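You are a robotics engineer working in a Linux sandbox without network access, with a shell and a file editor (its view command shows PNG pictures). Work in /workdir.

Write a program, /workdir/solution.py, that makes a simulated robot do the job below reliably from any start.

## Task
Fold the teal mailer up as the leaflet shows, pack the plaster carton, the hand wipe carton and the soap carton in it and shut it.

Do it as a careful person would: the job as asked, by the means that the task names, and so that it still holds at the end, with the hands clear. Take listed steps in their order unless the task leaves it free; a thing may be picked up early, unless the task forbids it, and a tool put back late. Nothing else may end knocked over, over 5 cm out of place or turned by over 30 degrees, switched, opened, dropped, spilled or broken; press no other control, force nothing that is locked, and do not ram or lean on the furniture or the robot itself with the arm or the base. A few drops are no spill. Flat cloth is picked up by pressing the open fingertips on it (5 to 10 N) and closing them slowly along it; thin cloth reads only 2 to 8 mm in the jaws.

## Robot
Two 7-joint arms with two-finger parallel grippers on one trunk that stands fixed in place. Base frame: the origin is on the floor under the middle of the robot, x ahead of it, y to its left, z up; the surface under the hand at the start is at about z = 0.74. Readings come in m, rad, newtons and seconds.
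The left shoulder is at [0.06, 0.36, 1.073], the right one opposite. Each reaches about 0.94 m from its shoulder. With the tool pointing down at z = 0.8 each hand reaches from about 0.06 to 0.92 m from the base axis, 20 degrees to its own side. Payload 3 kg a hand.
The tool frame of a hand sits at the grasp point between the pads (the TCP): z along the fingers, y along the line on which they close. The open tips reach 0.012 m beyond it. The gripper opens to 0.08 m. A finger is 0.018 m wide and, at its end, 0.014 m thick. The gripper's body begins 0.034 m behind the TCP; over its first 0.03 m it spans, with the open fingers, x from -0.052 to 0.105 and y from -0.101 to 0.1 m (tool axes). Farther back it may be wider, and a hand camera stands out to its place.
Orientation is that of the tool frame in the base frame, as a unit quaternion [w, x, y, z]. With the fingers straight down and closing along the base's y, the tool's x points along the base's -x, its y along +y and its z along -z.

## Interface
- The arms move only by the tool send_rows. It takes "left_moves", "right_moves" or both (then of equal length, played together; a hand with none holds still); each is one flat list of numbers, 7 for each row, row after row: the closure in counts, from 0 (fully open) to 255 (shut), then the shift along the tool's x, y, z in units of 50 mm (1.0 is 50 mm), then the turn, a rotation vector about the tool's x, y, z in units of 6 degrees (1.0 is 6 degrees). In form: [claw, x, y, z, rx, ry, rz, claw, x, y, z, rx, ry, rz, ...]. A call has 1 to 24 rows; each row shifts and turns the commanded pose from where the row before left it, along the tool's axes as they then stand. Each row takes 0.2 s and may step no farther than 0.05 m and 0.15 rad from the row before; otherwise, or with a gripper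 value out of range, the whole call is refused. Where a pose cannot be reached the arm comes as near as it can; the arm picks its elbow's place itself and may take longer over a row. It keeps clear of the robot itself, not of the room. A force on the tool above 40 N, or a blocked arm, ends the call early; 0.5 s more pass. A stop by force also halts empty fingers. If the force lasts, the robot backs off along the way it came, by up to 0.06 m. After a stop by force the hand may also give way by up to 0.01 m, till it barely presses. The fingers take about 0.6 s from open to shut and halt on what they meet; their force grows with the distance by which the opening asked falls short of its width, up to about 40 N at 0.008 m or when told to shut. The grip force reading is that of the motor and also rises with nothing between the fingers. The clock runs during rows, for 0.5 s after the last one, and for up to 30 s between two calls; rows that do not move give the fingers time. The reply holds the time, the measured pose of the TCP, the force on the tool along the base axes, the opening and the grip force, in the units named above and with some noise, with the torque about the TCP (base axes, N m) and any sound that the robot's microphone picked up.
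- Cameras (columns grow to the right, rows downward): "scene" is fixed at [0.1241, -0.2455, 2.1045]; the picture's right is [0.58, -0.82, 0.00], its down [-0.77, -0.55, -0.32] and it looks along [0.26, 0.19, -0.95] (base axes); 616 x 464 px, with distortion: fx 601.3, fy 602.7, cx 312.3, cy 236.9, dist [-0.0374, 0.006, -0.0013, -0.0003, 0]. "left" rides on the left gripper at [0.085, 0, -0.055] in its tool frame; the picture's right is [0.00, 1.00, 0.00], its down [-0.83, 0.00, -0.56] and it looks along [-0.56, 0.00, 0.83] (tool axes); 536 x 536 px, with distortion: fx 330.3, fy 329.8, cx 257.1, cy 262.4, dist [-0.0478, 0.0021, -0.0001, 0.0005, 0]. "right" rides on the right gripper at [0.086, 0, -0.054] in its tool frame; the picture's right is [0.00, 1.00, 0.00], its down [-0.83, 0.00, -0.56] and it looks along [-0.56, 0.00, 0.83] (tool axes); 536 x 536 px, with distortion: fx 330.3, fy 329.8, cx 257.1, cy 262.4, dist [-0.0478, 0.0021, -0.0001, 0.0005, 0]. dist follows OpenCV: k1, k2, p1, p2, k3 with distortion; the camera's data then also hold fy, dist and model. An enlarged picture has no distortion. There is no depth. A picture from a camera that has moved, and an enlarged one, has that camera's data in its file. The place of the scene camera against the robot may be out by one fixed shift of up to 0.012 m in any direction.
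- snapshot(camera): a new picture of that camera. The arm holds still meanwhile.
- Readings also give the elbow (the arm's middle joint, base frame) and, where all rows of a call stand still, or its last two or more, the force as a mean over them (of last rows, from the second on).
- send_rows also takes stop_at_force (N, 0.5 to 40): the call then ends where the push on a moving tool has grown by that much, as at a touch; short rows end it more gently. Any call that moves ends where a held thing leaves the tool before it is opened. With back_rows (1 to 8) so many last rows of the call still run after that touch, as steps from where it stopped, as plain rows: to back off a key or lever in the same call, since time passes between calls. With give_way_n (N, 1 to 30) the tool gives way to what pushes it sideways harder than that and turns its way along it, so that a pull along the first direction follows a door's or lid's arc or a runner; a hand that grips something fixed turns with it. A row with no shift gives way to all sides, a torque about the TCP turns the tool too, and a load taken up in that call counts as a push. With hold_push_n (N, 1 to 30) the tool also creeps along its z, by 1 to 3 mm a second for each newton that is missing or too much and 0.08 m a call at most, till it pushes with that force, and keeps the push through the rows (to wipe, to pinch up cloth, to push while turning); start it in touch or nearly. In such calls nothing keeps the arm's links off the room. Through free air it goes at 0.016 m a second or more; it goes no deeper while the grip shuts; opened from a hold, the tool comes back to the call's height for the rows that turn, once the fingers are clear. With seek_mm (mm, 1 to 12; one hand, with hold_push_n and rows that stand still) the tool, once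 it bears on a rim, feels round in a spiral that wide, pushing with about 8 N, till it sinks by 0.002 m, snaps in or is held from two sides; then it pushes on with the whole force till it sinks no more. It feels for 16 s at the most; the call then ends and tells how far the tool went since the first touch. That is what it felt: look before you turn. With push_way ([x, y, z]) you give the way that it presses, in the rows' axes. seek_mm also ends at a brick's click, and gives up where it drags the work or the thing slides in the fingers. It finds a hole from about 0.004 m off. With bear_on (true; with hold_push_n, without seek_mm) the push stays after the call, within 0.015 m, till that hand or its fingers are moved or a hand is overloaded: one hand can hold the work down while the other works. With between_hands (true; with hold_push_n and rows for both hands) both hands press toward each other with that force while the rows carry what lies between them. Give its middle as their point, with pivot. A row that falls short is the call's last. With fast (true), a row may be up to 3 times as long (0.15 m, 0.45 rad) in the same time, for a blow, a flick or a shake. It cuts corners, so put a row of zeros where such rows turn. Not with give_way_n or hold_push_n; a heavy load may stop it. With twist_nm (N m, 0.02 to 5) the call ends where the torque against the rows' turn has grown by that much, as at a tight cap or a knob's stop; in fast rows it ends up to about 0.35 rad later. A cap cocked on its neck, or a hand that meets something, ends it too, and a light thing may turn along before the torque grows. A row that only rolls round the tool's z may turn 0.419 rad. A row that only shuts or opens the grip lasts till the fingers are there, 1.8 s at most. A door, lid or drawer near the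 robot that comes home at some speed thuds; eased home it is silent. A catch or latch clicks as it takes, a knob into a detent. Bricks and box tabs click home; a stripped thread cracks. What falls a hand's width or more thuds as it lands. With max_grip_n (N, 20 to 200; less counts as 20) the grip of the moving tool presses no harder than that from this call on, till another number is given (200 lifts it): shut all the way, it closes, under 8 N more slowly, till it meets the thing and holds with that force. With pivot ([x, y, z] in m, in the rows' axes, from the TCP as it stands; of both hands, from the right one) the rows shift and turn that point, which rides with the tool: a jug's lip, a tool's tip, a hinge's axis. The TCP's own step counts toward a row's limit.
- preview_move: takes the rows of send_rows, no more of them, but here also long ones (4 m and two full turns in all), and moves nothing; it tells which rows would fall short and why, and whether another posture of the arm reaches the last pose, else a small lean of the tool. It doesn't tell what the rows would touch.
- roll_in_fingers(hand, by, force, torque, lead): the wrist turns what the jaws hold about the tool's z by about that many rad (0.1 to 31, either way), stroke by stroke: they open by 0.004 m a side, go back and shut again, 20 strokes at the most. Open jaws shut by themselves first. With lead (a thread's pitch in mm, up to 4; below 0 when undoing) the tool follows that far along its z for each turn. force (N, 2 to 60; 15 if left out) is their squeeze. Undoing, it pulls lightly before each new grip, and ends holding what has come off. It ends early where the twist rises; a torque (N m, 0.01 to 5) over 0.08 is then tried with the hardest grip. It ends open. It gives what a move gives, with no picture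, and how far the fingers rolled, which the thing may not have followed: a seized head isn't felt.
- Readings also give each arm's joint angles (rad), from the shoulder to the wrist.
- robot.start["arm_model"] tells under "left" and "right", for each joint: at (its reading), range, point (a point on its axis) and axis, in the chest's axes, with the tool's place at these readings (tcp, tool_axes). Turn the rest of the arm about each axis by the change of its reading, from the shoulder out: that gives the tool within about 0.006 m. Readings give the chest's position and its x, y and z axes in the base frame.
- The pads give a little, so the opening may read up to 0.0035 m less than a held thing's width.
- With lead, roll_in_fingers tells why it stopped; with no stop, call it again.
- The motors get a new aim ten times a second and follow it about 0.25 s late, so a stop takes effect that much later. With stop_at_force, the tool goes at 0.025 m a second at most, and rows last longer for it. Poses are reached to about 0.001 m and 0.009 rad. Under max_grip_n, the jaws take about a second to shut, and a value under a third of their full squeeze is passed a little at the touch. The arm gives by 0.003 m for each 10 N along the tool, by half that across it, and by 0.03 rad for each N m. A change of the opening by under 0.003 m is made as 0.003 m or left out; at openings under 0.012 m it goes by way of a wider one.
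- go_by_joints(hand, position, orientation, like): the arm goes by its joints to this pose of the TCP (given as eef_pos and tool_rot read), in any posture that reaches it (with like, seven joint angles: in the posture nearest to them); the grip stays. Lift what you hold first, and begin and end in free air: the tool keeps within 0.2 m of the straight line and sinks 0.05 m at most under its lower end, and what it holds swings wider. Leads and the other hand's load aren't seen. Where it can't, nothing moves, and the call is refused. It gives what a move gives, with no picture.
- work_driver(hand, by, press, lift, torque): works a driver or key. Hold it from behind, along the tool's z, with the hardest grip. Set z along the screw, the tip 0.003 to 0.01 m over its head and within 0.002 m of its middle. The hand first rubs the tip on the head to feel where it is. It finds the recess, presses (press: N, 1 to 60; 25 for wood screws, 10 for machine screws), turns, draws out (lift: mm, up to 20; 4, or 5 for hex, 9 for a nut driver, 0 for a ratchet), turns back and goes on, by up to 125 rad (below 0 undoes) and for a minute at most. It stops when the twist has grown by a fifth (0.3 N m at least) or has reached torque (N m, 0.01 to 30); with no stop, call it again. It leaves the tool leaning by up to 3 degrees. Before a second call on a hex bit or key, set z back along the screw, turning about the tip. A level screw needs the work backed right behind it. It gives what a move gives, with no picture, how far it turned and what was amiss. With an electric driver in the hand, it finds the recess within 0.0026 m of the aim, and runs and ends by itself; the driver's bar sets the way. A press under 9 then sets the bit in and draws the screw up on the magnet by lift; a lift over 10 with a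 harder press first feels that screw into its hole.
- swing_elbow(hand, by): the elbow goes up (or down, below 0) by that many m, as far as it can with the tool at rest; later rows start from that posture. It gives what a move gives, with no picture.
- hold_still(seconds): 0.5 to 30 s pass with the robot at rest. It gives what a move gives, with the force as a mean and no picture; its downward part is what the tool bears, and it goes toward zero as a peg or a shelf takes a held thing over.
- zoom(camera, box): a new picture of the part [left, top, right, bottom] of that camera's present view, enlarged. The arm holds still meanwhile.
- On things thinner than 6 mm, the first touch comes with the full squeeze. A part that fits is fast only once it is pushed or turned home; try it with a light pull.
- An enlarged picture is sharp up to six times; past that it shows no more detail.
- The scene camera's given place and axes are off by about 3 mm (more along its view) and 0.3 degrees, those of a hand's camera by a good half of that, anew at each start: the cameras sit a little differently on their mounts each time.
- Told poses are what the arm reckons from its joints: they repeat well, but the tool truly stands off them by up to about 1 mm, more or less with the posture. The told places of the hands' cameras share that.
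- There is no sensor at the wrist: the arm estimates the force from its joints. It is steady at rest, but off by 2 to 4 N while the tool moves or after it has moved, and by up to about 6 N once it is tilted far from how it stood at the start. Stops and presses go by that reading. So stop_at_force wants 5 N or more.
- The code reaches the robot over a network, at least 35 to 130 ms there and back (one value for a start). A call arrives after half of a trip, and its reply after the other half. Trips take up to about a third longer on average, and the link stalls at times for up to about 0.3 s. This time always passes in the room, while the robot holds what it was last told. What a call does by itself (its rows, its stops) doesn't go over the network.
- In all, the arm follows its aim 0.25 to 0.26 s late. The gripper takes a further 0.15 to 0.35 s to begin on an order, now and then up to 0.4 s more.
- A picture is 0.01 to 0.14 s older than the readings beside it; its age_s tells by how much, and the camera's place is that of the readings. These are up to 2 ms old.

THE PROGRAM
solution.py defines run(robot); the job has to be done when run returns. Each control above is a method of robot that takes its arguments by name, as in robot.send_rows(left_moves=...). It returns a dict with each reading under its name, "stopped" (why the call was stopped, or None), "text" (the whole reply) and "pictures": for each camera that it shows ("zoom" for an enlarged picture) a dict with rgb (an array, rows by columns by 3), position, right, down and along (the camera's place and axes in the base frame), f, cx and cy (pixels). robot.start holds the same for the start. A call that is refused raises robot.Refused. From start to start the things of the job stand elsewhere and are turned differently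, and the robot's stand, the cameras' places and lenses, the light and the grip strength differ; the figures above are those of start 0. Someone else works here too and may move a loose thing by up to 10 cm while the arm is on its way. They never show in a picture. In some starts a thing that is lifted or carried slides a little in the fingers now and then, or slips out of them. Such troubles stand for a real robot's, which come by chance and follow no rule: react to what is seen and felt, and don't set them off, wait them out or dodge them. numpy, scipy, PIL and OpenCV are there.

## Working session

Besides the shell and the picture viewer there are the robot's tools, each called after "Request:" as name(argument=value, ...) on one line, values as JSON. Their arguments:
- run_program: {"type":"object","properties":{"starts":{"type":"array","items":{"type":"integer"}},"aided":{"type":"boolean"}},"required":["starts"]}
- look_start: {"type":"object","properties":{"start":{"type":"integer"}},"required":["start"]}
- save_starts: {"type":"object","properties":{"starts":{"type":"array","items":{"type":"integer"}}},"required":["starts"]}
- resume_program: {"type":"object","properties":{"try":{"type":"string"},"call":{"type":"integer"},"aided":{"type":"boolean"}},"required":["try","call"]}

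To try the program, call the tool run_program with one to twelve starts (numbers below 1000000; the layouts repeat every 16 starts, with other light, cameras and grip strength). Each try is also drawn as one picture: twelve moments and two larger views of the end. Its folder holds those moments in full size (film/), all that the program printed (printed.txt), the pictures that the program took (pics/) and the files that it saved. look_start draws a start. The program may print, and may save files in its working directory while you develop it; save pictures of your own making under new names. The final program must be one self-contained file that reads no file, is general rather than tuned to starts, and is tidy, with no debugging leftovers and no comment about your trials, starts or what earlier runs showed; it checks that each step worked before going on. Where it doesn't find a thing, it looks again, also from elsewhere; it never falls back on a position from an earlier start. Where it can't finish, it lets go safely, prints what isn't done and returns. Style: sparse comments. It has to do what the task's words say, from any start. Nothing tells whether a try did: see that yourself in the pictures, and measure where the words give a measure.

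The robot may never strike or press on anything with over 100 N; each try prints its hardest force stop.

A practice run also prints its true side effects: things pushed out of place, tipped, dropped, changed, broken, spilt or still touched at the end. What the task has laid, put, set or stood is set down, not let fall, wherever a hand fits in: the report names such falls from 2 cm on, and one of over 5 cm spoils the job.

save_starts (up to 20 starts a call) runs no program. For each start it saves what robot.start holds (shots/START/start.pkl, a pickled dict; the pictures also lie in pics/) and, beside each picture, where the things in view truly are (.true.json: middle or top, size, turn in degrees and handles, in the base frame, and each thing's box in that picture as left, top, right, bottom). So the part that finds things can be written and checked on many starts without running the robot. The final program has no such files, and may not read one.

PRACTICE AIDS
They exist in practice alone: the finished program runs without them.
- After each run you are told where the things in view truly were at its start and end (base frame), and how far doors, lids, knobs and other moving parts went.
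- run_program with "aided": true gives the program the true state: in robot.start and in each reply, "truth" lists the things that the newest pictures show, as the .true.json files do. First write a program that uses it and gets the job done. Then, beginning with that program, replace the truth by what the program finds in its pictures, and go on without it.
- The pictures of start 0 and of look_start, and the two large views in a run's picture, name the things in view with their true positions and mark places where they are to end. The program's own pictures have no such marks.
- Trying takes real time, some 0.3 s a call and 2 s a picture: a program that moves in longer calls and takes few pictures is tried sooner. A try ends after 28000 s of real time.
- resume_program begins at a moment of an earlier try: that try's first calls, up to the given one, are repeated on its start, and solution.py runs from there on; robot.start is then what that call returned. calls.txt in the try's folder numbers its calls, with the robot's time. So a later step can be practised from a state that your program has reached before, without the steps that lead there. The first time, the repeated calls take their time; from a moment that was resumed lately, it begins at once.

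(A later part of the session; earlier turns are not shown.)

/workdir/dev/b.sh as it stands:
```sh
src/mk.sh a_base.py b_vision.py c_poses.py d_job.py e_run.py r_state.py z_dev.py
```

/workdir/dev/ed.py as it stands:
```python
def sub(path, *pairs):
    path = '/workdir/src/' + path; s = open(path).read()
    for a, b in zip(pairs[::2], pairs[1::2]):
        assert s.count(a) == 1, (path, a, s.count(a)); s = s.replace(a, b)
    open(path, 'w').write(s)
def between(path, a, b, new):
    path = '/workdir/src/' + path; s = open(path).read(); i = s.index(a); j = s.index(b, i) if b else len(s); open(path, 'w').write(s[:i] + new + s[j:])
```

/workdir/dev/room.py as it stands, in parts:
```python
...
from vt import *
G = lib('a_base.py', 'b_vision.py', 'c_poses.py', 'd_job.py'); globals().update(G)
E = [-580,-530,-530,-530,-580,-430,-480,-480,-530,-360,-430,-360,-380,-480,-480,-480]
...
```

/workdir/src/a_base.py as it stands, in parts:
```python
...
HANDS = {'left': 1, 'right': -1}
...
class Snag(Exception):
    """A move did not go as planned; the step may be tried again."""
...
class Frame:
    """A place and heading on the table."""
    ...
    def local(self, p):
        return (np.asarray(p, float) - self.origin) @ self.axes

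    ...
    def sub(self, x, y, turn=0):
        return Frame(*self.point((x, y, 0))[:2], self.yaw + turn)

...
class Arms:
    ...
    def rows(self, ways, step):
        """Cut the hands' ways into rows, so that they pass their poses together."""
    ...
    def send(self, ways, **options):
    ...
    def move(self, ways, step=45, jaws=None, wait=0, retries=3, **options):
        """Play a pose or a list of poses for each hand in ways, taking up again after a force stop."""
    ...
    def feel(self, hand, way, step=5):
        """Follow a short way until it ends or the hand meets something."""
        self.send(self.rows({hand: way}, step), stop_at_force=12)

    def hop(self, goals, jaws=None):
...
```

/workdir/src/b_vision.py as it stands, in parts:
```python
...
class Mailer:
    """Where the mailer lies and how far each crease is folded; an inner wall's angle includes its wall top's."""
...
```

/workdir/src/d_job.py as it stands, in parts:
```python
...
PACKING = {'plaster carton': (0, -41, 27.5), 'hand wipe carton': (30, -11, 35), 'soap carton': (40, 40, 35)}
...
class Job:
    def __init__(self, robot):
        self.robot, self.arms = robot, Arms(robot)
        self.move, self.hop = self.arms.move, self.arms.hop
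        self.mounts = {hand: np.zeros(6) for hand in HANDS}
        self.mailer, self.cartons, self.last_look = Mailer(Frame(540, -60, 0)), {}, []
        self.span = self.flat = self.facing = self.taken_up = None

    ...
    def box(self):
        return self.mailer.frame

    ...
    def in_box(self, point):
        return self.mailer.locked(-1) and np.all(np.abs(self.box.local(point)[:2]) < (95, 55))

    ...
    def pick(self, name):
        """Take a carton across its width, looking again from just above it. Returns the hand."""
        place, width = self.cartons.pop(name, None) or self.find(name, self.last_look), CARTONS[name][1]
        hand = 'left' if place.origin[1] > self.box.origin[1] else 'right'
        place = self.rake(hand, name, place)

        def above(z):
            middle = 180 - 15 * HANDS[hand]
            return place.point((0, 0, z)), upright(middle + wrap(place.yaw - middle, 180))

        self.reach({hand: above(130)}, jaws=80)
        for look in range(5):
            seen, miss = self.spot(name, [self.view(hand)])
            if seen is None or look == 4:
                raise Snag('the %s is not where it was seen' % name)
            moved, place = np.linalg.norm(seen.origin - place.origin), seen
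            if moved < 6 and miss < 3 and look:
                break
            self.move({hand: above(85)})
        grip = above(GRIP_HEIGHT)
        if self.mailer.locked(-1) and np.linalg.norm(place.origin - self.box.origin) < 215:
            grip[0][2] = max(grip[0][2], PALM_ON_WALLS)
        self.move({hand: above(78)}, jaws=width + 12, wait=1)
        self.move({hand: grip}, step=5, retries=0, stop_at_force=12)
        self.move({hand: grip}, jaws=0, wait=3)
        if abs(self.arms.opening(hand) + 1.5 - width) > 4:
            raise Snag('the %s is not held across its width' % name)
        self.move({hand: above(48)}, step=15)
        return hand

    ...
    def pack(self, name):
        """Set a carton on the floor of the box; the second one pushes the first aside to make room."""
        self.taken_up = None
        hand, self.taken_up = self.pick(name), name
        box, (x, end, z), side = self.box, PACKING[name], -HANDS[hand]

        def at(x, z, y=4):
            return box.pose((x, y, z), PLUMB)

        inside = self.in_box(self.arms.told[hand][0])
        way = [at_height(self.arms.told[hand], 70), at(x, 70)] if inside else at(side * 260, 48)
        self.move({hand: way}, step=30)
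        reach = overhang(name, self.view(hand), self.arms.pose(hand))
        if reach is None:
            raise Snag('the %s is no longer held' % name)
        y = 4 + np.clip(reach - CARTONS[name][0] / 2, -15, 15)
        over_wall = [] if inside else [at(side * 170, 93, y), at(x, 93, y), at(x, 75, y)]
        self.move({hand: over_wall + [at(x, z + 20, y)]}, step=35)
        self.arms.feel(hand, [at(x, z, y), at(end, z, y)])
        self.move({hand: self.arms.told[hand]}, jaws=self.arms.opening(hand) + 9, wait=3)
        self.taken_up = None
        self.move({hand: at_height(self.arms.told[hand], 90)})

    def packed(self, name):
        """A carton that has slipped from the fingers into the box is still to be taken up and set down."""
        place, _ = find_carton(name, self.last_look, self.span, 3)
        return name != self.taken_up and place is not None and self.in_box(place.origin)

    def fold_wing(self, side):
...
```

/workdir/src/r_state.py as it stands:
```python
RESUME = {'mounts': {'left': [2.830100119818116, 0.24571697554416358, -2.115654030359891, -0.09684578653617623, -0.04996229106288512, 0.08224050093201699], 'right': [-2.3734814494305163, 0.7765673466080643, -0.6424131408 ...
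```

```bash
cd /workdir/runs/091_start125; cat looks.txt | cut -c1-200; grep -n "fold_wing\|carry\|tip_lid\|shut_lid" moves.txt | head -3; awk '$1>335 && $1<440' moves.txt | cut -c1-220
```

```text
look@57 t82 (503 -188 -3.4)  q0.94 5s
look@67 t104 (475 -153 -11.6)  q0.95 5s
look@76 t124 (507 -141 -17.3)  q0.95 5s
look@95 t158 (507 -142 -17.2) T=59 q0.95 5s
look@110 t188 (505 -145 -16.7) F=17 q0.95 5s
look@123 t219 (506 -145 -16.6) F=86 rfe=-13 lfe=-13 q0.96 6s
look@137 t249 (507 -144 -16.5) B=33 T=45 q0.94 6s
look@150 t283 (507 -144 -16.8) B=72 L=-21 T=32 q0.94 6s
look@162 t310 (532 -80 -89.4) B=69 ri=-5 q0.93 4s
look@179 t355 (533 -79 -88.7) rfe=87 rbe=83 q0.93 6s
look@197 t401 (533 -79 -88.0) ro=6 ri=-14 lfe=84 lbe=86 q0.94 6s
look@212 t432 (535 -78 -87.2) ro=39 ri=5 li=-0 q0.94 7s
look@232 t476 (537 -79 -86.5) B=90 T=45 rbe=90 ro=90 ri=180 li=3 q0.91 3s
look@247 t504 (538 -79 -85.6) rw=1 lo=38 q0.93 4s
look@267 t544 (540 -79 -85.1) lfe=90 lbe=90 lo=89 li=180 q0.89 3s
look@285 t573 (536 -43 -85.4)  q0.88 4s
look@303 t602 (537 -41 -85.4)  q0.90 2s
look@321 t630 (537 -41 -85.4)  q0.90 2s
look@332 t649 (533 -80 -89.7)  q0.88 3s
look@351 t695 (537 -77 -88.7) L=-3 rw=91 q0.93 3s
look@371 t744 (547 -74 -88.6) lw=93 q0.94 3s
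look@382 t765 (512 -29 -20.3) L=-8 q0.86 3s
look@390 t783 (513 -24 -19.6) L=29 q0.88 2s
look@418 t843 (501 -61 -11.9) L=34 T=67 rw=100 q0.87 3s
look@447 t900 (494 -101 -4.7) T=71 lw=97 q0.86 3s
look@467 t943 (496 -134 -0.7) lw=101 q0.88 1s
look@470 t946 (496 -135 -0.7) rw=103 q0.87 1s
look@492 t990 (500 -166 2.7) lw=93 q0.88 2s
look@524 t1049 (509 -208 8.7)  q0.90 3s
look@554 t1107 (522 -248 16.6)  q0.92 3s
look@557 t1111 (521 -248 16.6)  q0.87 1s
look@589 t1169 (542 -289 22.9)  q0.89 2s
look@609 t1210 (559 -321 26.9)  q0.88 2s
look@640 t1266 (583 -358 33.8)  q0.91 3s
125:156 t302 carry:1171 l[-66  96  41] e1.7 F[ 0 -2  5] o3
266:326 t643 carry:1171 l[  9 -67  41] e1.1 F[ 0 -1  0] o3
276:338 t666 fold_wing:1305 l[-24 -58  40] e0.9 F[-2  1  6] o3 r[139 141  96] e2.6 F[2 0 0] o46
336 t664 hold_front:1161 l[-25 -58  40] e1.8 F[-2  1  3] o3 r[223 141  97] e2.3 F[ 1  1 -1] o0
337 t665 hold_front:1162 l[-25 -58  40] e0.9 F[-3  1  6] o3 r[223 141  97] e2.2 F[ 1  2 -1] o0
338 t666 fold_wing:1305 l[-24 -58  40] e0.9 F[-2  1  6] o3 r[139 141  96] e2.6 F[2 0 0] o46
339 t668 fold_wing:1306 l[-24 -58  40] e0.8 F[-3  1  6] o3 r[139 101 125] e3.0 F[ 1  2 -1] o45
340 t672 fold_wing:1307 l[-25 -58  40] e1.9 F[-4  0  6] o3 r[ 77  56 125] e2.5 F[ 4 -1 -1] o46
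341 t674 fold_wing:1309 l[-25 -58  40] e1.9 F[-5  1  7] o3 r[ 70  56 125] e3.1 F[ 4  1 -1] o18
342 t681 fold_wing:1310 l[-25 -58  40] e1.9 F[-5  1  7] o3 r[ 70  56 125] e3.0 F[ 4  0 -2] o18
343 t682 fold_wing:1311 l[-25 -58  40] e1.8 F[-4  1  6] o3 r[ 75  54 126] e2.1 F[ 1 -1 -1] o46
344 t684 fold_wing:1312 l[-25 -58  40] e1.6 F[-4  1  7] o3 r[194  51 125] e2.7 F[ 1  0 -1] o46
345 t686 leave_front:1166 l[-25 -58  40] e1.8 F[-2  1  1] o36 r[193  51 125] e2.7 F[ 2  1 -1] o46
346 t687 leave_front:1167 l[-25 -96 150] e2.1 F[-2  1  2] o36 r[193  51 125] e2.8 F[ 1  0 -2] o46
347 t688 views:818 l[-25 -96 269] e2.4 F[-1  2  2] o36 r[193  50 270] e2.1 F[ 1  0 -1] o46
348 t694 views:818 l[-148  -22  329] e1.8 F[ 0 -1  1] o80 r[125 -13 330] e2.7 F[1 1 0] o80
349 t695 views:818 l[-158  -16  334] e2.4 F[-2 -2  2] o80 r[120 -18 335] e2.1 F[ 0  0 -1] o80
352 t704 hold_front:1158 l[-209  111  281] e2.5 F[0 1 6] o0 r[ 44 -76 282] e2.0 F[2 0 0] o36
353 t706 hold_front:1158 l[-222  141   94] e2.0 F[-1  0  7] o0 r[ 24 -88 112] e1.6 F[0 1 0] o36
354 t708 hold_front:1160 l[-222  140   95] e1.6 F[-1  1  5] o0 r[ 23 -57  48] e7.1 F[ 0 -1 17] o36
355 t710 hold_front:1161 l[-222  140   95] e1.5 F[0 0 5] o0 r[ 24 -57  49] e7.4 F[ 2 -3 21] o3
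356 t710 hold_front:1162 l[-222  140   95] e1.5 F[0 0 5] o0 r[ 24 -57  49] e9.4 F[ 2 -6 25] o3
357 t712 fold_wing:1305 l[-140  141   95] e2.8 F[-1  1  5] o46 r[ 24 -57  49] e9.4 F[ 2 -6 25] o3
358 t715 fold_wing:1306 l[-139  100  124] e2.4 F[-2  1  4] o46 r[ 24 -57  49] e9.4 F[ 2 -6 25] o3
359 t719 fold_wing:1307 l[-77  56 124] e2.7 F[-4  0  4] o46 r[ 24 -56  49] e9.5 F[ 2 -4 25] o3
360 t721 fold_wing:1309 l[-70  55 124] e2.6 F[-5  1  3] o18 r[ 24 -56  49] e9.5 F[ 2 -5 25] o3
361 t727 fold_wing:1310 l[-70  55 124] e2.6 F[-4  1  4] o18 r[ 24 -56  49] e9.5 F[ 1 -4 24] o3
362 t729 fold_wing:1311 l[-76  54 124] e3.1 F[-1  0  5] o46 r[ 24 -56  49] e9.5 F[ 0 -2 25] o3
363 t732 fold_wing:1312 l[-192   50  124] e2.1 F[-1 -1  6] o46 r[ 24 -56  49] e9.4 F[ 1 -2 24] o3
364 t733 leave_front:1166 l[-193   50  124] e2.3 F[-1 -1  6] o46 r[ 26 -56  46] e5.9 F[ 4 -3 15] o36
365 t735 leave_front:1167 l[-192   50  124] e2.4 F[-2  0  6] o46 r[ 25 -96 151] e2.0 F[ 1  1 -1] o36
366 t736 views:818 l[-192   50  269] e2.4 F[0 1 4] o46 r[ 25 -96 270] e1.9 F[1 1 0] o36
367 t742 views:818 l[-142  -10  330] e1.8 F[0 1 1] o80 r[132 -26 331] e2.6 F[ 0  0 -1] o80
368 t743 views:818 l[-139  -14  334] e2.7 F[-1  0  2] o80 r[139 -21 335] e2.0 F[-1  0  0] o80
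369 t744 elbows_out:236 l[-139  -14  334] e2.9 F[0 0 0] o80 r[139 -21 334] e2.1 F[0 0 0] o80
372 t750 hold_front:1158 l[-24 -90 111] e0.6 F[ 0 -2  3] o36 r[ 398 -106  300] e1.2 F[ 1 -1 -2] o0
373 t752 hold_front:1160 l[-25 -59  42] e0.8 F[-1 -1  2] o36
374 t754 hold_front:1161 l[-25 -59  41] e0.8 F[-1  0  2] o3
375 t754 hold_front:1162 l[-24 -58  42] e2.1 F[-2  0  5] o3
376 t758 carry:1171 l[  0 -79  42] e0.9 F[-3  2  5] o3 | the left wrist leant on something, up to 5 N
377 t760 leave_front:1166 l[-24 -58  42] e0.8 F[-1  2  3] o36
378 t762 leave_front:1167 l[-25 -97 152] e0.7 F[-1  1  2] o36
379 t763 views:818 l[-24 -97 269] e0.8 F[0 2 1] o36 r[  96 -438  301] e1.2 F[ 0  0 -1] o0
380 t765 views:818 l[-71 121 335] e0.5 F[0 0 2] o80 r[  26 -139  336] e1.9 F[ 0  0 -1] o80
383 t770 tip_lid:1319 l[ -1  98 214] e0.9 F[-1  1  3] o0 r[  82 -399  301] e2.4 F[1 0 0] o0
384 t776 tip_lid:1320 l[  0 -18 171] e2.4 F[-2  0  8] o0
385 t778 tip_lid:1320 l[  0 -47 138] e3.2 F[-1  4  9] o0
386 t780 tip_lid:1321 l[ -1  35 194] e0.6 F[-1  0  3] o0
387 t781 views:818 l[  0  36 270] e0.5 F[-2  2  2] o0 r[  82 -398  301] e1.9 F[ 1  0 -1] o0
388 t783 views:818 l[-71 121 326] e0.8 F[1 1 0] o80 r[  27 -138  326] e1.8 F[ 0 -1 -1] o80
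391 t789 shut_lid:1331 l[ 13 100 136] e0.5 F[-2  1  2] o0 r[  76 -400  301] e2.0 F[ 0  0 -1] o0
392 t791 shut_lid:1332 l[13 86 34] e1.6 F[-1 -1  4] o0
393 t792 shut_lid:1333 l[13 77 34] e1.3 F[-1  1  3] o0
394 t796 shut_lid:1335 l[13 78 34] e1.5 F[-1  2  2] o0 r[  1  -4 225] e1.6 F[ 0 -1  0] o42
395 t801 shut_lid:1339 l[13 78 34] e2.2 F[-1  5  3] o0 r[  1 -29 117] e2.6 F[ 0 -2  1] o41
396 t804 shut_lid:1339 l[13 78 34] e1.8 F[0 2 2] o0 r[  3 -34 109] e19.3 F[1 0 6] o41 STOP stopped in row 6 (right hand): the force on the tool passed its limit at 41 N (the reading
397 t805 shut_lid:1339 l[13 78 34] e0.5 F[0 2 2] o0 r[  2 -33 107] e8.0 F[ 5  0 20] o42
398 t806 shut_lid:1339 l[13 78 34] e0.5 F[-1  1  2] o0 r[  3 -34 107] e17.3 F[1 0 6] o42 STOP stopped in row 3 (right hand): the force on the tool passed its limit at 41 N (the reading
399 t808 shut_lid:1339 l[13 78 34] e0.7 F[-1  1  2] o0 r[  2 -32 105] e5.8 F[ 2  0 17] o43
400 t809 shut_lid:1339 l[13 78 34] e0.8 F[-2  1  2] o0 r[  2 -33 103] e14.2 F[ 3 11 33] o44
401 t810 shut_lid:1341 l[13 78 34] e0.2 F[-2  0  4] o0 r[  2 -33 105] e18.1 F[-1  1  4] o41 STOP stopped in row 1 (right hand): the force on the tool passed its limit at 42 N (the reading
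402 t812 shut_lid:1341 l[13 78 34] e0.9 F[-1  1  4] o0 r[  2 -34 102] e15.4 F[ 0  7 39] o45
403 t813 shut_lid:1341 l[13 78 34] e0.9 F[-1  1  4] o0 r[  2 -34 102] e15.4 F[ 0  7 38] o45
404 t816 shut_lid:1342 l[13 78 34] e0.6 F[-1  1  4] o0 r[  2 -48  91] e11.3 F[ 2 11 26] o75
405 t818 shut_lid:1343 l[13 80 34] e1.5 F[-1  2  4] o0 r[  2 -47  91] e30.5 F[-1 -1  1] o80 STOP stopped in row 3 (right hand): the force on the tool passed its limit at 50 N (the reading
406 t820 shut_lid:1343 l[13 78 34] e2.0 F[0 0 3] o0 r[  3 -51  90] e13.6 F[ 2 11 30] o75
407 t821 shut_lid:1343 l[13 79 34] e0.7 F[0 1 3] o0 r[  3 -51  91] e28.2 F[-1  0  2] o80 STOP stopped in row 4 (right hand): the force on the tool passed its limit at 50 N (the reading
408 t823 shut_lid:1343 l[13 79 34] e0.2 F[-1  1  4] o0 r[  4 -52  91] e19.5 F[1 1 3] o72 STOP stopped in row 7 (right hand): the force on the tool passed its limit at 44 N (the reading
409 t825 shut_lid:1343 l[13 78 34] e1.7 F[-1  1  4] o0 r[  4 -53  90] e12.7 F[-1  8 34] o74
410 t826 shut_lid:1343 l[13 79 34] e0.8 F[-1  1  3] o0 r[  4 -53  91] e19.6 F[0 2 3] o73 STOP stopped in row 3 (right hand): the force on the tool passed its limit at 43 N (the reading
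411 t828 let_go:244 l[13 78 34] e0.9 F[-1  1  3] o0 r[  4 -53  91] e1.2 F[-4 -1  5] o75
412 t830 let_go:249 l[13 78 34] e0.9 F[0 1 3] o0 r[  4 -54  92] e1.2 F[-3 -1  1] o80
413 t834 let_go:252 l[13 78 34] e0.9 F[0 1 3] o0 r[   6 -102  269] e1.5 F[ 1 -1 -1] o80
414 t835 let_go:244 l[13 78 34] e1.0 F[0 1 3] o0 r[   6 -102  269] e1.6 F[ 1 -1 -2] o80
415 t839 let_go:252 l[ 13 129 270] e0.9 F[-1  2  1] o0
416 t843 views:818 l[-68 121 323] e1.1 F[1 1 2] o80 r[  25 -137  322] e1.7 F[ 1 -1  0] o80
419 t849 shut_lid:1331 l[ 13  99 137] e1.3 F[-2  2  3] o0 r[  34 -401  302] e2.4 F[ 1 -2 -1] o0
420 t850 shut_lid:1332 l[13 83 34] e1.4 F[-2  2  3] o0
421 t851 shut_lid:1333 l[13 75 34] e1.1 F[-1  2  3] o0
422 t854 shut_lid:1335 l[13 75 35] e1.3 F[0 3 4] o0 r[  0 -28 199] e0.4 F[0 0 1] o42
423 t860 shut_lid:1339 l[13 75 35] e1.2 F[0 3 4] o0 r[  1 -32 106] e11.2 F[-3  9 32] o44
424 t861 shut_lid:1339 l[13 75 34] e1.2 F[0 3 3] o0 r[  2 -34 107] e17.3 F[1 0 1] o41 STOP stopped in row 1 (right hand): the force on the tool passed its limit at 45 N (the reading
425 t863 shut_lid:1339 l[13 75 35] e0.4 F[-1  3  4] o0 r[  1 -30 104] e6.0 F[ 1  4 18] o44
426 t864 shut_lid:1339 l[13 76 34] e0.7 F[0 3 4] o0 r[  3 -32 105] e16.1 F[-1 -3  5] o41 STOP stopped in row 3 (right hand): the force on the tool passed its limit at 41 N (the reading
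427 t866 shut_lid:1339 l[13 75 35] e0.6 F[0 3 4] o0 r[  1 -31 103] e3.7 F[ 1  1 13] o43
428 t868 shut_lid:1339 l[13 75 35] e0.6 F[-1  3  4] o0 r[  1 -35 101] e11.4 F[ 1  8 35] o44
429 t869 shut_lid:1341 l[14 76 34] e0.4 F[-2  2  4] o0 r[  2 -35 103] e15.9 F[2 1 5] o42 STOP stopped in row 1 (right hand): the force on the tool passed its limit at 43 N (the reading
430 t870 shut_lid:1341 l[13 75 35] e1.1 F[-3  2  3] o0 r[  2 -37 101] e13.4 F[ 1  7 38] o45
431 t871 shut_lid:1341 l[13 75 35] e1.2 F[-3  2  4] o0 r[  2 -37 101] e13.4 F[ 1  6 39] o45
432 t875 shut_lid:1342 l[13 75 35] e1.1 F[-1  1  4] o0 r[  1 -50  89] e8.5 F[ 2  7 27] o74
433 t876 shut_lid:1343 l[13 77 34] e1.5 F[-1  2  2] o0 r[  2 -49  90] e28.8 F[0 1 3] o75 STOP stopped in row 3 (right hand): the force on the tool passed its limit at 53 N (the reading
434 t878 shut_lid:1343 l[13 75 35] e2.5 F[0 1 2] o0 r[  3 -52  89] e12.8 F[-4 10 36] o75
435 t879 shut_lid:1343 l[13 76 34] e1.3 F[0 0 2] o0 r[  3 -52  89] e26.7 F[ 0 -1  1] o80 STOP stopped in row 3 (right hand): the force on the tool passed its limit at 47 N (the reading
436 t881 shut_lid:1343 l[13 75 35] e1.7 F[-1  0  3] o0 r[  3 -53  90] e13.3 F[ 1  4 33] o74
437 t882 shut_lid:1343 l[14 76 34] e0.4 F[-1  1  2] o0 r[  4 -54  90] e27.3 F[0 0 3] o75 STOP stopped in row 3 (right hand): the force on the tool passed its limit at 48 N (the reading
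438 t883 shut_lid:1343 l[13 75 34] e1.4 F[-1  1  2] o0 r[  4 -54  90] e13.4 F[ 1 -1 37] o74
439 t884 shut_lid:1343 l[14 76 34] e0.2 F[0 3 2] o0 r[  4 -53  91] e27.8 F[0 0 4] o72 STOP stopped in row 3 (right hand): the force on the tool passed its limit at 47 N (the reading
```

View /workdir/runs/091_start125/film.png

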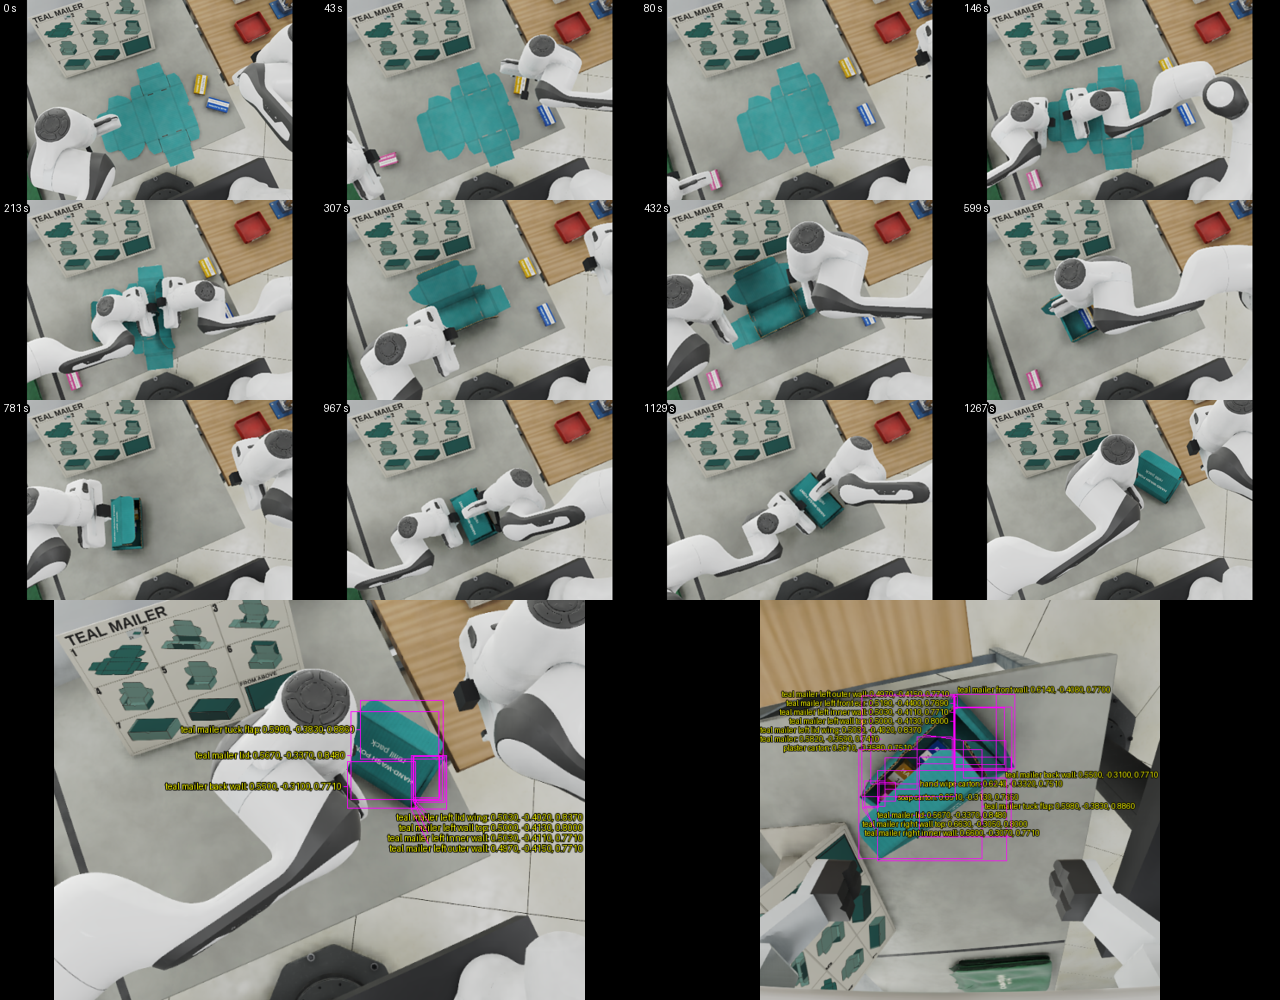

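```bash
cd /workdir/runs/091_start125; awk '$1>267 && $1<333' moves.txt | cut -c1-220; ls pics | tail -60 | head -30; for r in 120 126 141; do echo $r; grep "pack\|feel" ../091_start$r/moves.txt | cut -c1-160; done
```

```text
268 t550 pick:941 l[-406  -56  302] e1.7 F[-1 -2  4] o80 r[ 334 -180  130] e1.1 F[0 1 0] o79
270 t551 pick:949 r[ 333 -179   85] e0.7 F[2 1 0] o79
272 t553 pick:953 r[ 332 -179   78] e0.7 F[0 0 1] o58
273 t556 pick:954 r[ 333 -178   20] e0.5 F[ 1 -1  1] o58
274 t557 pick:955 r[ 333 -178   20] e0.6 F[ 1 -1  1] o44
275 t558 pick:958 r[ 333 -178   48] e1.0 F[ 1  0 -2] o44
276 t560 pack:1280 r[260   4  47] e0.8 F[1 0 1] o44
278 t563 pack:1286 r[ 0  3 47] e0.7 F[ 1 -1  0] o44
279 t566 feel:197 r[-41   4  28] e0.5 F[1 0 3] o44
280 t568 pack:1288 r[-41   3  27] e0.6 F[2 0 3] o53
281 t569 pack:1290 r[-41   3  89] e1.0 F[1 0 0] o53
282 t570 views:818 l[-406  -56  302] e1.7 F[-1  0  2] o80 r[-42   5 269] e1.3 F[ 1  0 -1] o53
283 t573 views:818 l[-145    8  336] e1.7 F[-1 -1  1] o80 r[129 -17 335] e0.5 F[ 2  1 -1] o80
286 t580 pick:941 l[-405  -54  301] e0.9 F[-1  0  1] o80 r[401  42 130] e0.9 F[0 0 0] o80
288 t581 pick:949 r[402  41  85] e0.9 F[ 0 -1  0] o80
290 t583 pick:953 r[402  42  78] e0.7 F[1 0 1] o60
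291 t586 pick:954 r[402  42  20] e0.4 F[1 0 2] o60
292 t588 pick:955 r[402  42  20] e0.3 F[1 0 1] o46
293 t589 pick:958 r[402  42  48] e0.7 F[ 1  1 -3] o46
294 t590 pack:1280 r[260   4  48] e0.2 F[2 0 0] o46
296 t593 pack:1286 r[29  3 55] e0.8 F[ 0  0 -1] o46
297 t595 feel:197 r[30  4 40] e41.0 F[1 1 2] o46 STOP stopped in row 6 (right hand): the force on the tool changed by as much as was asked; the 
298 t596 pack:1288 r[30  4 40] e0.0 F[0 1 1] o55
299 t597 pack:1290 r[30  3 89] e1.1 F[1 1 0] o55
300 t599 views:818 l[-405  -53  301] e1.1 F[0 0 2] o80 r[ 30   4 269] e0.8 F[ 1  1 -1] o55
301 t602 views:818 l[-144    8  334] e1.9 F[-1  1  0] o80 r[130 -16 335] e0.4 F[0 1 0] o80
304 t608 pick:941 l[-312 -123  130] e0.3 F[-2  1  2] o80 r[ 391 -119  300] e0.6 F[ 2 -1  0] o80
306 t609 pick:949 l[-312 -121   86] e1.2 F[-1  0  2] o80
308 t611 pick:953 l[-312 -121   79] e1.1 F[-1  1  2] o56
309 t614 pick:954 l[-311 -121   21] e1.5 F[-1  2  2] o56
310 t616 pick:955 l[-311 -121   21] e1.4 F[-1  1  2] o43
311 t617 pick:958 l[-311 -122   48] e0.7 F[0 0 2] o43
312 t618 pack:1280 l[-261    6   48] e1.7 F[-1  0  2] o43
314 t621 pack:1286 l[42  6 57] e3.4 F[0 0 9] o43
315 t622 feel:197 l[43  7 57] e22.3 F[1 0 5] o43 STOP stopped in row 3 (left hand): the force on the tool changed by as much as was asked; the c
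316 t624 pack:1288 l[42  7 56] e1.5 F[-1  0  3] o52
317 t625 pack:1290 l[42  8 89] e2.0 F[-2  1  1] o52
318 t626 views:818 l[ 42   8 269] e2.0 F[-1  0  1] o52 r[ 391 -119  300] e0.6 F[ 1  1 -1] o80
319 t630 views:818 l[-145    7  335] e1.3 F[0 1 1] o80 r[131 -16 335] e1.2 F[1 1 0] o80
322 t634 hold_front:1158 l[-25 -90 111] e0.9 F[-2  1  2] o36 r[ 393 -119  300] e1.1 F[1 0 0] o0
323 t636 hold_front:1160 l[-24 -59  41] e1.1 F[0 0 4] o36
324 t638 hold_front:1161 l[-25 -59  41] e1.2 F[0 0 4] o3
325 t639 hold_front:1162 l[-25 -58  41] e1.4 F[-1  0  8] o3
326 t643 carry:1171 l[  9 -67  41] e1.1 F[ 0 -1  0] o3
327 t644 leave_front:1166 l[-25 -59  41] e1.1 F[ 0 -1  1] o36
328 t646 leave_front:1167 l[-25 -98 150] e2.0 F[-1  0  2] o36
329 t647 views:818 l[-25 -98 270] e0.7 F[ 1 -1  1] o36 r[361 -79 300] e1.0 F[ 1  1 -1] o0
330 t649 views:818 l[-138   -4  334] e2.4 F[-2  1  1] o80 r[138  -4 335] e1.7 F[ 1 -1  1] o80
396_left.json
396_left.png
397_right.json
397_right.png
418_left.json
418_left.png
419_right.json
419_right.png
429_left.json
429_left.png
430_right.json
430_right.png
438_left.json
438_left.png
439_right.json
439_right.png
467_left.json
467_left.png
468_right.json
468_right.png
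497_left.json
497_left.png
498_right.json
498_right.png
518_left.json
518_left.png
519_right.json
519_right.png
521_left.json
521_left.png
120
273 t579 pack:1280 r[260   5  50] e2.0 F[ 0 -1  1] o44
275 t582 pack:1286 r[ 1  7 49] e1.6 F[2 0 3] o44
276 t585 feel:197 r[-41   7  28] e1.0 F[ 1 -1  3] o44
277 t587 pack:1288 r[-41   7  28] e1.0 F[ 1 -1  3] o53
278 t588 pack:1290 r[-41   7  91] e1.2 F[ 3 -1  0] o53
291 t609 pack:1280 r[260   5  50] e1.7 F[2 0 2] o46
293 t612 pack:1286 r[30  6 56] e1.5 F[ 1 -3  0] o46
294 t615 feel:197 r[-11   6  37] e1.8 F[2 0 0] o46
295 t617 pack:1288 r[-11   6  37] e1.7 F[2 0 0] o56
296 t618 pack:1290 r[-11   5  92] e1.6 F[ 0 -1 -2] o56
310 t640 pack:1280 l[-260    6   48] e1.9 F[ 0 -1 -1] o43
312 t643 pack:1286 l[40  7 55] e0.8 F[0 0 0] o43
313 t645 feel:197 l[40  7 36] e1.6 F[1 0 0] o43
314 t647 pack:1288 l[40  7 36] e1.4 F[1 0 0] o52
315 t648 pack:1290 l[39  7 90] e1.7 F[ 1 -1 -1] o52
126
280 t592 pack:1280 r[260   5  49] e1.1 F[1 1 0] o43
282 t595 pack:1286 r[ 0  8 50] e3.2 F[ 0 -1  2] o43
283 t598 feel:197 r[-41   8  29] e3.0 F[1 0 1] o43
284 t599 pack:1288 r[-42   8  29] e2.6 F[ 1 -1  2] o52
285 t600 pack:1290 r[-41   8  92] e2.6 F[2 2 2] o52
298 t622 pack:1280 r[262   4  49] e2.3 F[2 0 1] o46
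300 t625 pack:1286 r[31  4 55] e1.1 F[ 0 -1  1] o46
301 t628 feel:197 r[-10   4  35] e0.7 F[ 0 -1  2] o46
302 t630 pack:1288 r[-11   4  35] e0.6 F[ 0 -1  2] o55
303 t631 pack:1290 r[-10   4  90] e1.2 F[ 1 -1  1] o55
316 t651 pack:1280 l[-261    4   48] e1.4 F[ 0  1 -1] o43
318 t654 pack:1286 l[40  3 56] e1.5 F[ 1  1 -1] o43
319 t656 feel:197 l[40  3 36] e1.3 F[ 0  1 -1] o43
320 t657 pack:1288 l[40  3 36] e1.3 F[0 1 0] o52
321 t658 pack:1290 l[39  3 91] e1.4 F[ 0  2 -2] o52
141
278 t584 pack:1280 r[261   5  47] e1.7 F[-1 -1  0] o44
280 t587 pack:1286 r[ 0  5 47] e1.2 F[ 0 -1  0] o44
281 t590 feel:197 r[-41   5  27] e1.0 F[1 0 1] o44
282 t592 pack:1288 r[-41   4  27] e0.9 F[ 1  0 -1] o53
283 t593 pack:1290 r[-40   5  88] e2.1 F[-1  1 -2] o53
296 t614 pack:1280 r[261   4  47] e1.0 F[ 0  1 -1] o46
298 t617 pack:1286 r[30  2 54] e1.0 F[0 1 0] o46
299 t620 feel:197 r[-10   2  35] e0.9 F[ 0  0 -1] o46
300 t622 pack:1288 r[-10   2  35] e1.0 F[ 0  0 -1] o55
301 t623 pack:1290 r[-10   2  89] e1.4 F[ 0  1 -1] o55
314 t644 pack:1280 l[-260    6   49] e1.8 F[ 0 -1  0] o43
316 t647 pack:1286 l[40  7 57] e1.9 F[-1  0  1] o43
317 t649 feel:197 l[41  7 37] e2.1 F[0 0 0] o43
318 t650 pack:1288 l[41  7 37] e2.1 F[0 0 1] o52
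319 t651 pack:1290 l[40  7 92] e2.2 F[ 0 -1  1] o52
```

```bash
cd /workdir; cat > tmp/e.py <<'EOF'
import sys; sys.path.insert(0,'dev')
from ed import *
sub('a_base.py', '''        """Follow a short way until it ends or the hand meets something."""
        self.send(self.rows({hand: way}, step), stop_at_force=12)
''', '''        """Follow a short way to its end, unless the hand keeps meeting something. Returns whether it got there."""
        return any(not self.send(self.rows({hand: way}, step), stop_at_force=12) for _ in range(3))
''')
sub('d_job.py', "        self.move({hand: grip}, step=5, retries=0, stop_at_force=12)\n", '''        if not self.arms.feel(hand, grip):
            raise Snag('no room for the fingers beside the %s' % name)
''',
"        box, (x, end, z), side = self.box, PACKING[name], -HANDS[hand]\n", '''        box, (x, end, z), side = self.box, PACKING[name], -HANDS[hand]
        if sum(at for other, at in self.lying_at.items() if other != name) > 0:
            x, end = -x, -end
''',
'''        return name != self.taken_up and place is not None and self.in_box(place.origin)
''', '''        if name == self.taken_up or place is None or not self.in_box(place.origin):
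            return False
        self.lying_at[name] = self.box.local(place.origin)[0]
        return True
''',
"self.mailer, self.cartons, self.last_look = Mailer(Frame(540, -60, 0)), {}, []", "self.mailer, self.cartons, self.lying_at, self.last_look = Mailer(Frame(540, -60, 0)), {}, {}, []")
EOF
python3 tmp/e.py; grep -n "def find_carton" -A60 src/b_vision.py; grep -h STOP runs/091_start141/moves.txt runs/08[4-7]*/moves.txt | cut -c1-170 | head -30
```

```text
348:def find_carton(name, views, span, bottom=0):
349-    """The place of a carton that lies flat at the height bottom, and how badly it fits the best view."""
350-    length, width, _ = CARTONS[name]
351-    corners = np.array([(x * length / 2, y * width / 2, z) for x in SIDES for y in SIDES for z in (0, CARTON_HEIGHT)])
352-    ways = np.array([(cos(a), sin(a)) for a in range(0, 360, 10)]).T
353-    best = None, np.inf
354-    for view in views:
355-        patch = carton_patch(name, view, span, bottom + CARTON_HEIGHT)
356-        if patch is None:
357-            continue
358-        (x, y), (a, b), yaw = cv2.minAreaRect(np.float32(patch[1][:, :2]))
359-        extent, scale = (patch[0] @ ways).max(axis=0), np.linalg.norm(patch[1][0] - view.place) / view.focus[0]
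360-
361-        def misses(numbers):
362-            return scale * ((view.project(Frame(*numbers, bottom).point(corners)) @ ways).max(axis=0) - extent)
363-
364-        fit = least_squares(misses, (x, y, yaw + 90 * (a < b)), loss='soft_l1')
365-        if np.abs(fit.fun).mean() < best[1]:
366-            best = Frame(*fit.x, bottom), np.abs(fit.fun).mean()
367-    return best
368-
369-
370-def overhang(name, view, pose):
371-    """How far a held carton reaches from the TCP toward the camera; None if it is not there."""
372-    (p, axes), reach = pose, np.arange(15.0, 75)
373-    points = np.array([[p + axes @ (x, y, GRIP_HEIGHT) for y in (-12, 0, 12)] for x in reach])
374-    covered = sample(view.coloured(CARTONS[name][2], 15, 0.22), view.project(points)).all(axis=1)
375-    return reach[covered].max() if covered.any() else None
376-
377-
378-def table_end(view, side):
379-    """How far the bare table reaches along y on one side: to its edge or to the tape."""
380-    ys = side * np.arange(120.0, 680, 2)
381-    pixels = view.project(np.array([[(x, y, 0) for x in range(420, 760, 5)] for y in ys]))
382-    bare = (sample(view.clear, pixels) > 0) & (sample(cv2.dilate(view.blot, np.ones((9, 9))), pixels) == 0)
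383-    colours = np.log(sample(view.rgb, pixels) + 0.02)
384-    for k in range(len(ys) - 4):
385-        both = bare[k] & bare[k + 4]
386-        if both.sum() > 40 and np.quantile(np.abs(colours[k + 4] - colours[k])[both].max(axis=1), 0.2) > 0.07:
387-            return ys[k + 3]
388-    return None
187 t393 fold_ears:1186 l[-156   98   24] e103.3 F[ 1 -1  0] o0 r[ 50 -60  42] e3.3 F[-1  0  0] o3 STOP stopped in row 8 (right hand): the force on the tool passed its li
163 t335 fold_ears:1145 l[-49 -58  42] e3.2 F[1 1 0] o3 r[179  98  34] e120.4 F[-2  1  1] o9  M[0 1] 0 t0 STOP stopped in row 8 (right hand): the force on the tool passed
177 t367 fold_ears:1145 l[-152   97   26] e98.4 F[-1  0  0] o0 r[ 50 -61  43] e3.7 F[-1  0  0] o3 B=69 M[ 0 -3] -0 t0 STOP stopped in row 9 (right hand): the force on the
```

```bash
cd /workdir; sh dev/b.sh; for r in runs/087* runs/091*; do echo $r; grep " pick:" $r/moves.txt | python3 -c "
import sys,re
o=[];prev=None
for l in sys.stdin:
    m=[(h,[int(x) for x in v.split()]) for h,v in re.findall(r' ([lr])\[([-\d ]+)\]',l)]
    m=min(m,key=lambda t:t[1][2])
    if m[1][2]>120: o.append([m[1][:2]])
    else: o[-1].append(m[1][:2])
print([round(((a[0][0]-a[-1][0])**2+(a[0][1]-a[-1][1])**2)**.5) for a in o])
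"; head -4 $r/looks.txt | cut -c1-60; done
```

```text
runs/087_start104
[]
runs/087_start109
[]
runs/087_start110
[]
runs/087_start132
[]
runs/091_start120
[2, 0, 1, 2, 1, 1]
look@48 t78 (533 -65 47.7)  q0.95 5s
look@62 t116 (498 -150 -7.3)  q0.95 3s
look@71 t133 (512 -156 -17.1)  q0.95 4s
look@90 t168 (511 -157 -17.0) T=59 q0.96 5s
runs/091_start125
[2, 0, 1, 0, 0, 2, 1, 1]
look@57 t82 (503 -188 -3.4)  q0.94 5s
look@67 t104 (475 -153 -11.6)  q0.95 5s
look@76 t124 (507 -141 -17.3)  q0.95 5s
look@95 t158 (507 -142 -17.2) T=59 q0.95 5s
runs/091_start126
[1, 0, 2, 0, 2, 0, 1, 1]
look@56 t82 (498 4 233.9)  q0.95 6s
look@72 t130 (469 -155 324.6)  q0.95 5s
look@82 t153 (505 -127 339.4)  q0.95 5s
look@101 t188 (506 -129 339.8) T=58 q0.95 5s
runs/091_start141
[2, 0, 2, 0, 5, 1, 1, 1]
look@57 t86 (502 -189 356.4)  q0.94 3s
look@67 t107 (475 -154 348.6)  q0.95 4s
look@76 t126 (507 -141 342.6)  q0.95 3s
look@94 t159 (507 -142 342.8) T=58 q0.95 4sgrep: runs/087_start104/moves.txt: No such file or directory
head: cannot open 'runs/087_start104/looks.txt' for reading: No such file or directory
grep: runs/087_start109/moves.txt: No such file or directory
head: cannot open 'runs/087_start109/looks.txt' for reading: No such file or directory
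grep: runs/087_start110/moves.txt: No such file or directory
head: cannot open 'runs/087_start110/looks.txt' for reading: No such file or directory
grep: runs/087_start132/moves.txt: No such file or directory
head: cannot open 'runs/087_start132/looks.txt' for reading: No such file or directory
```

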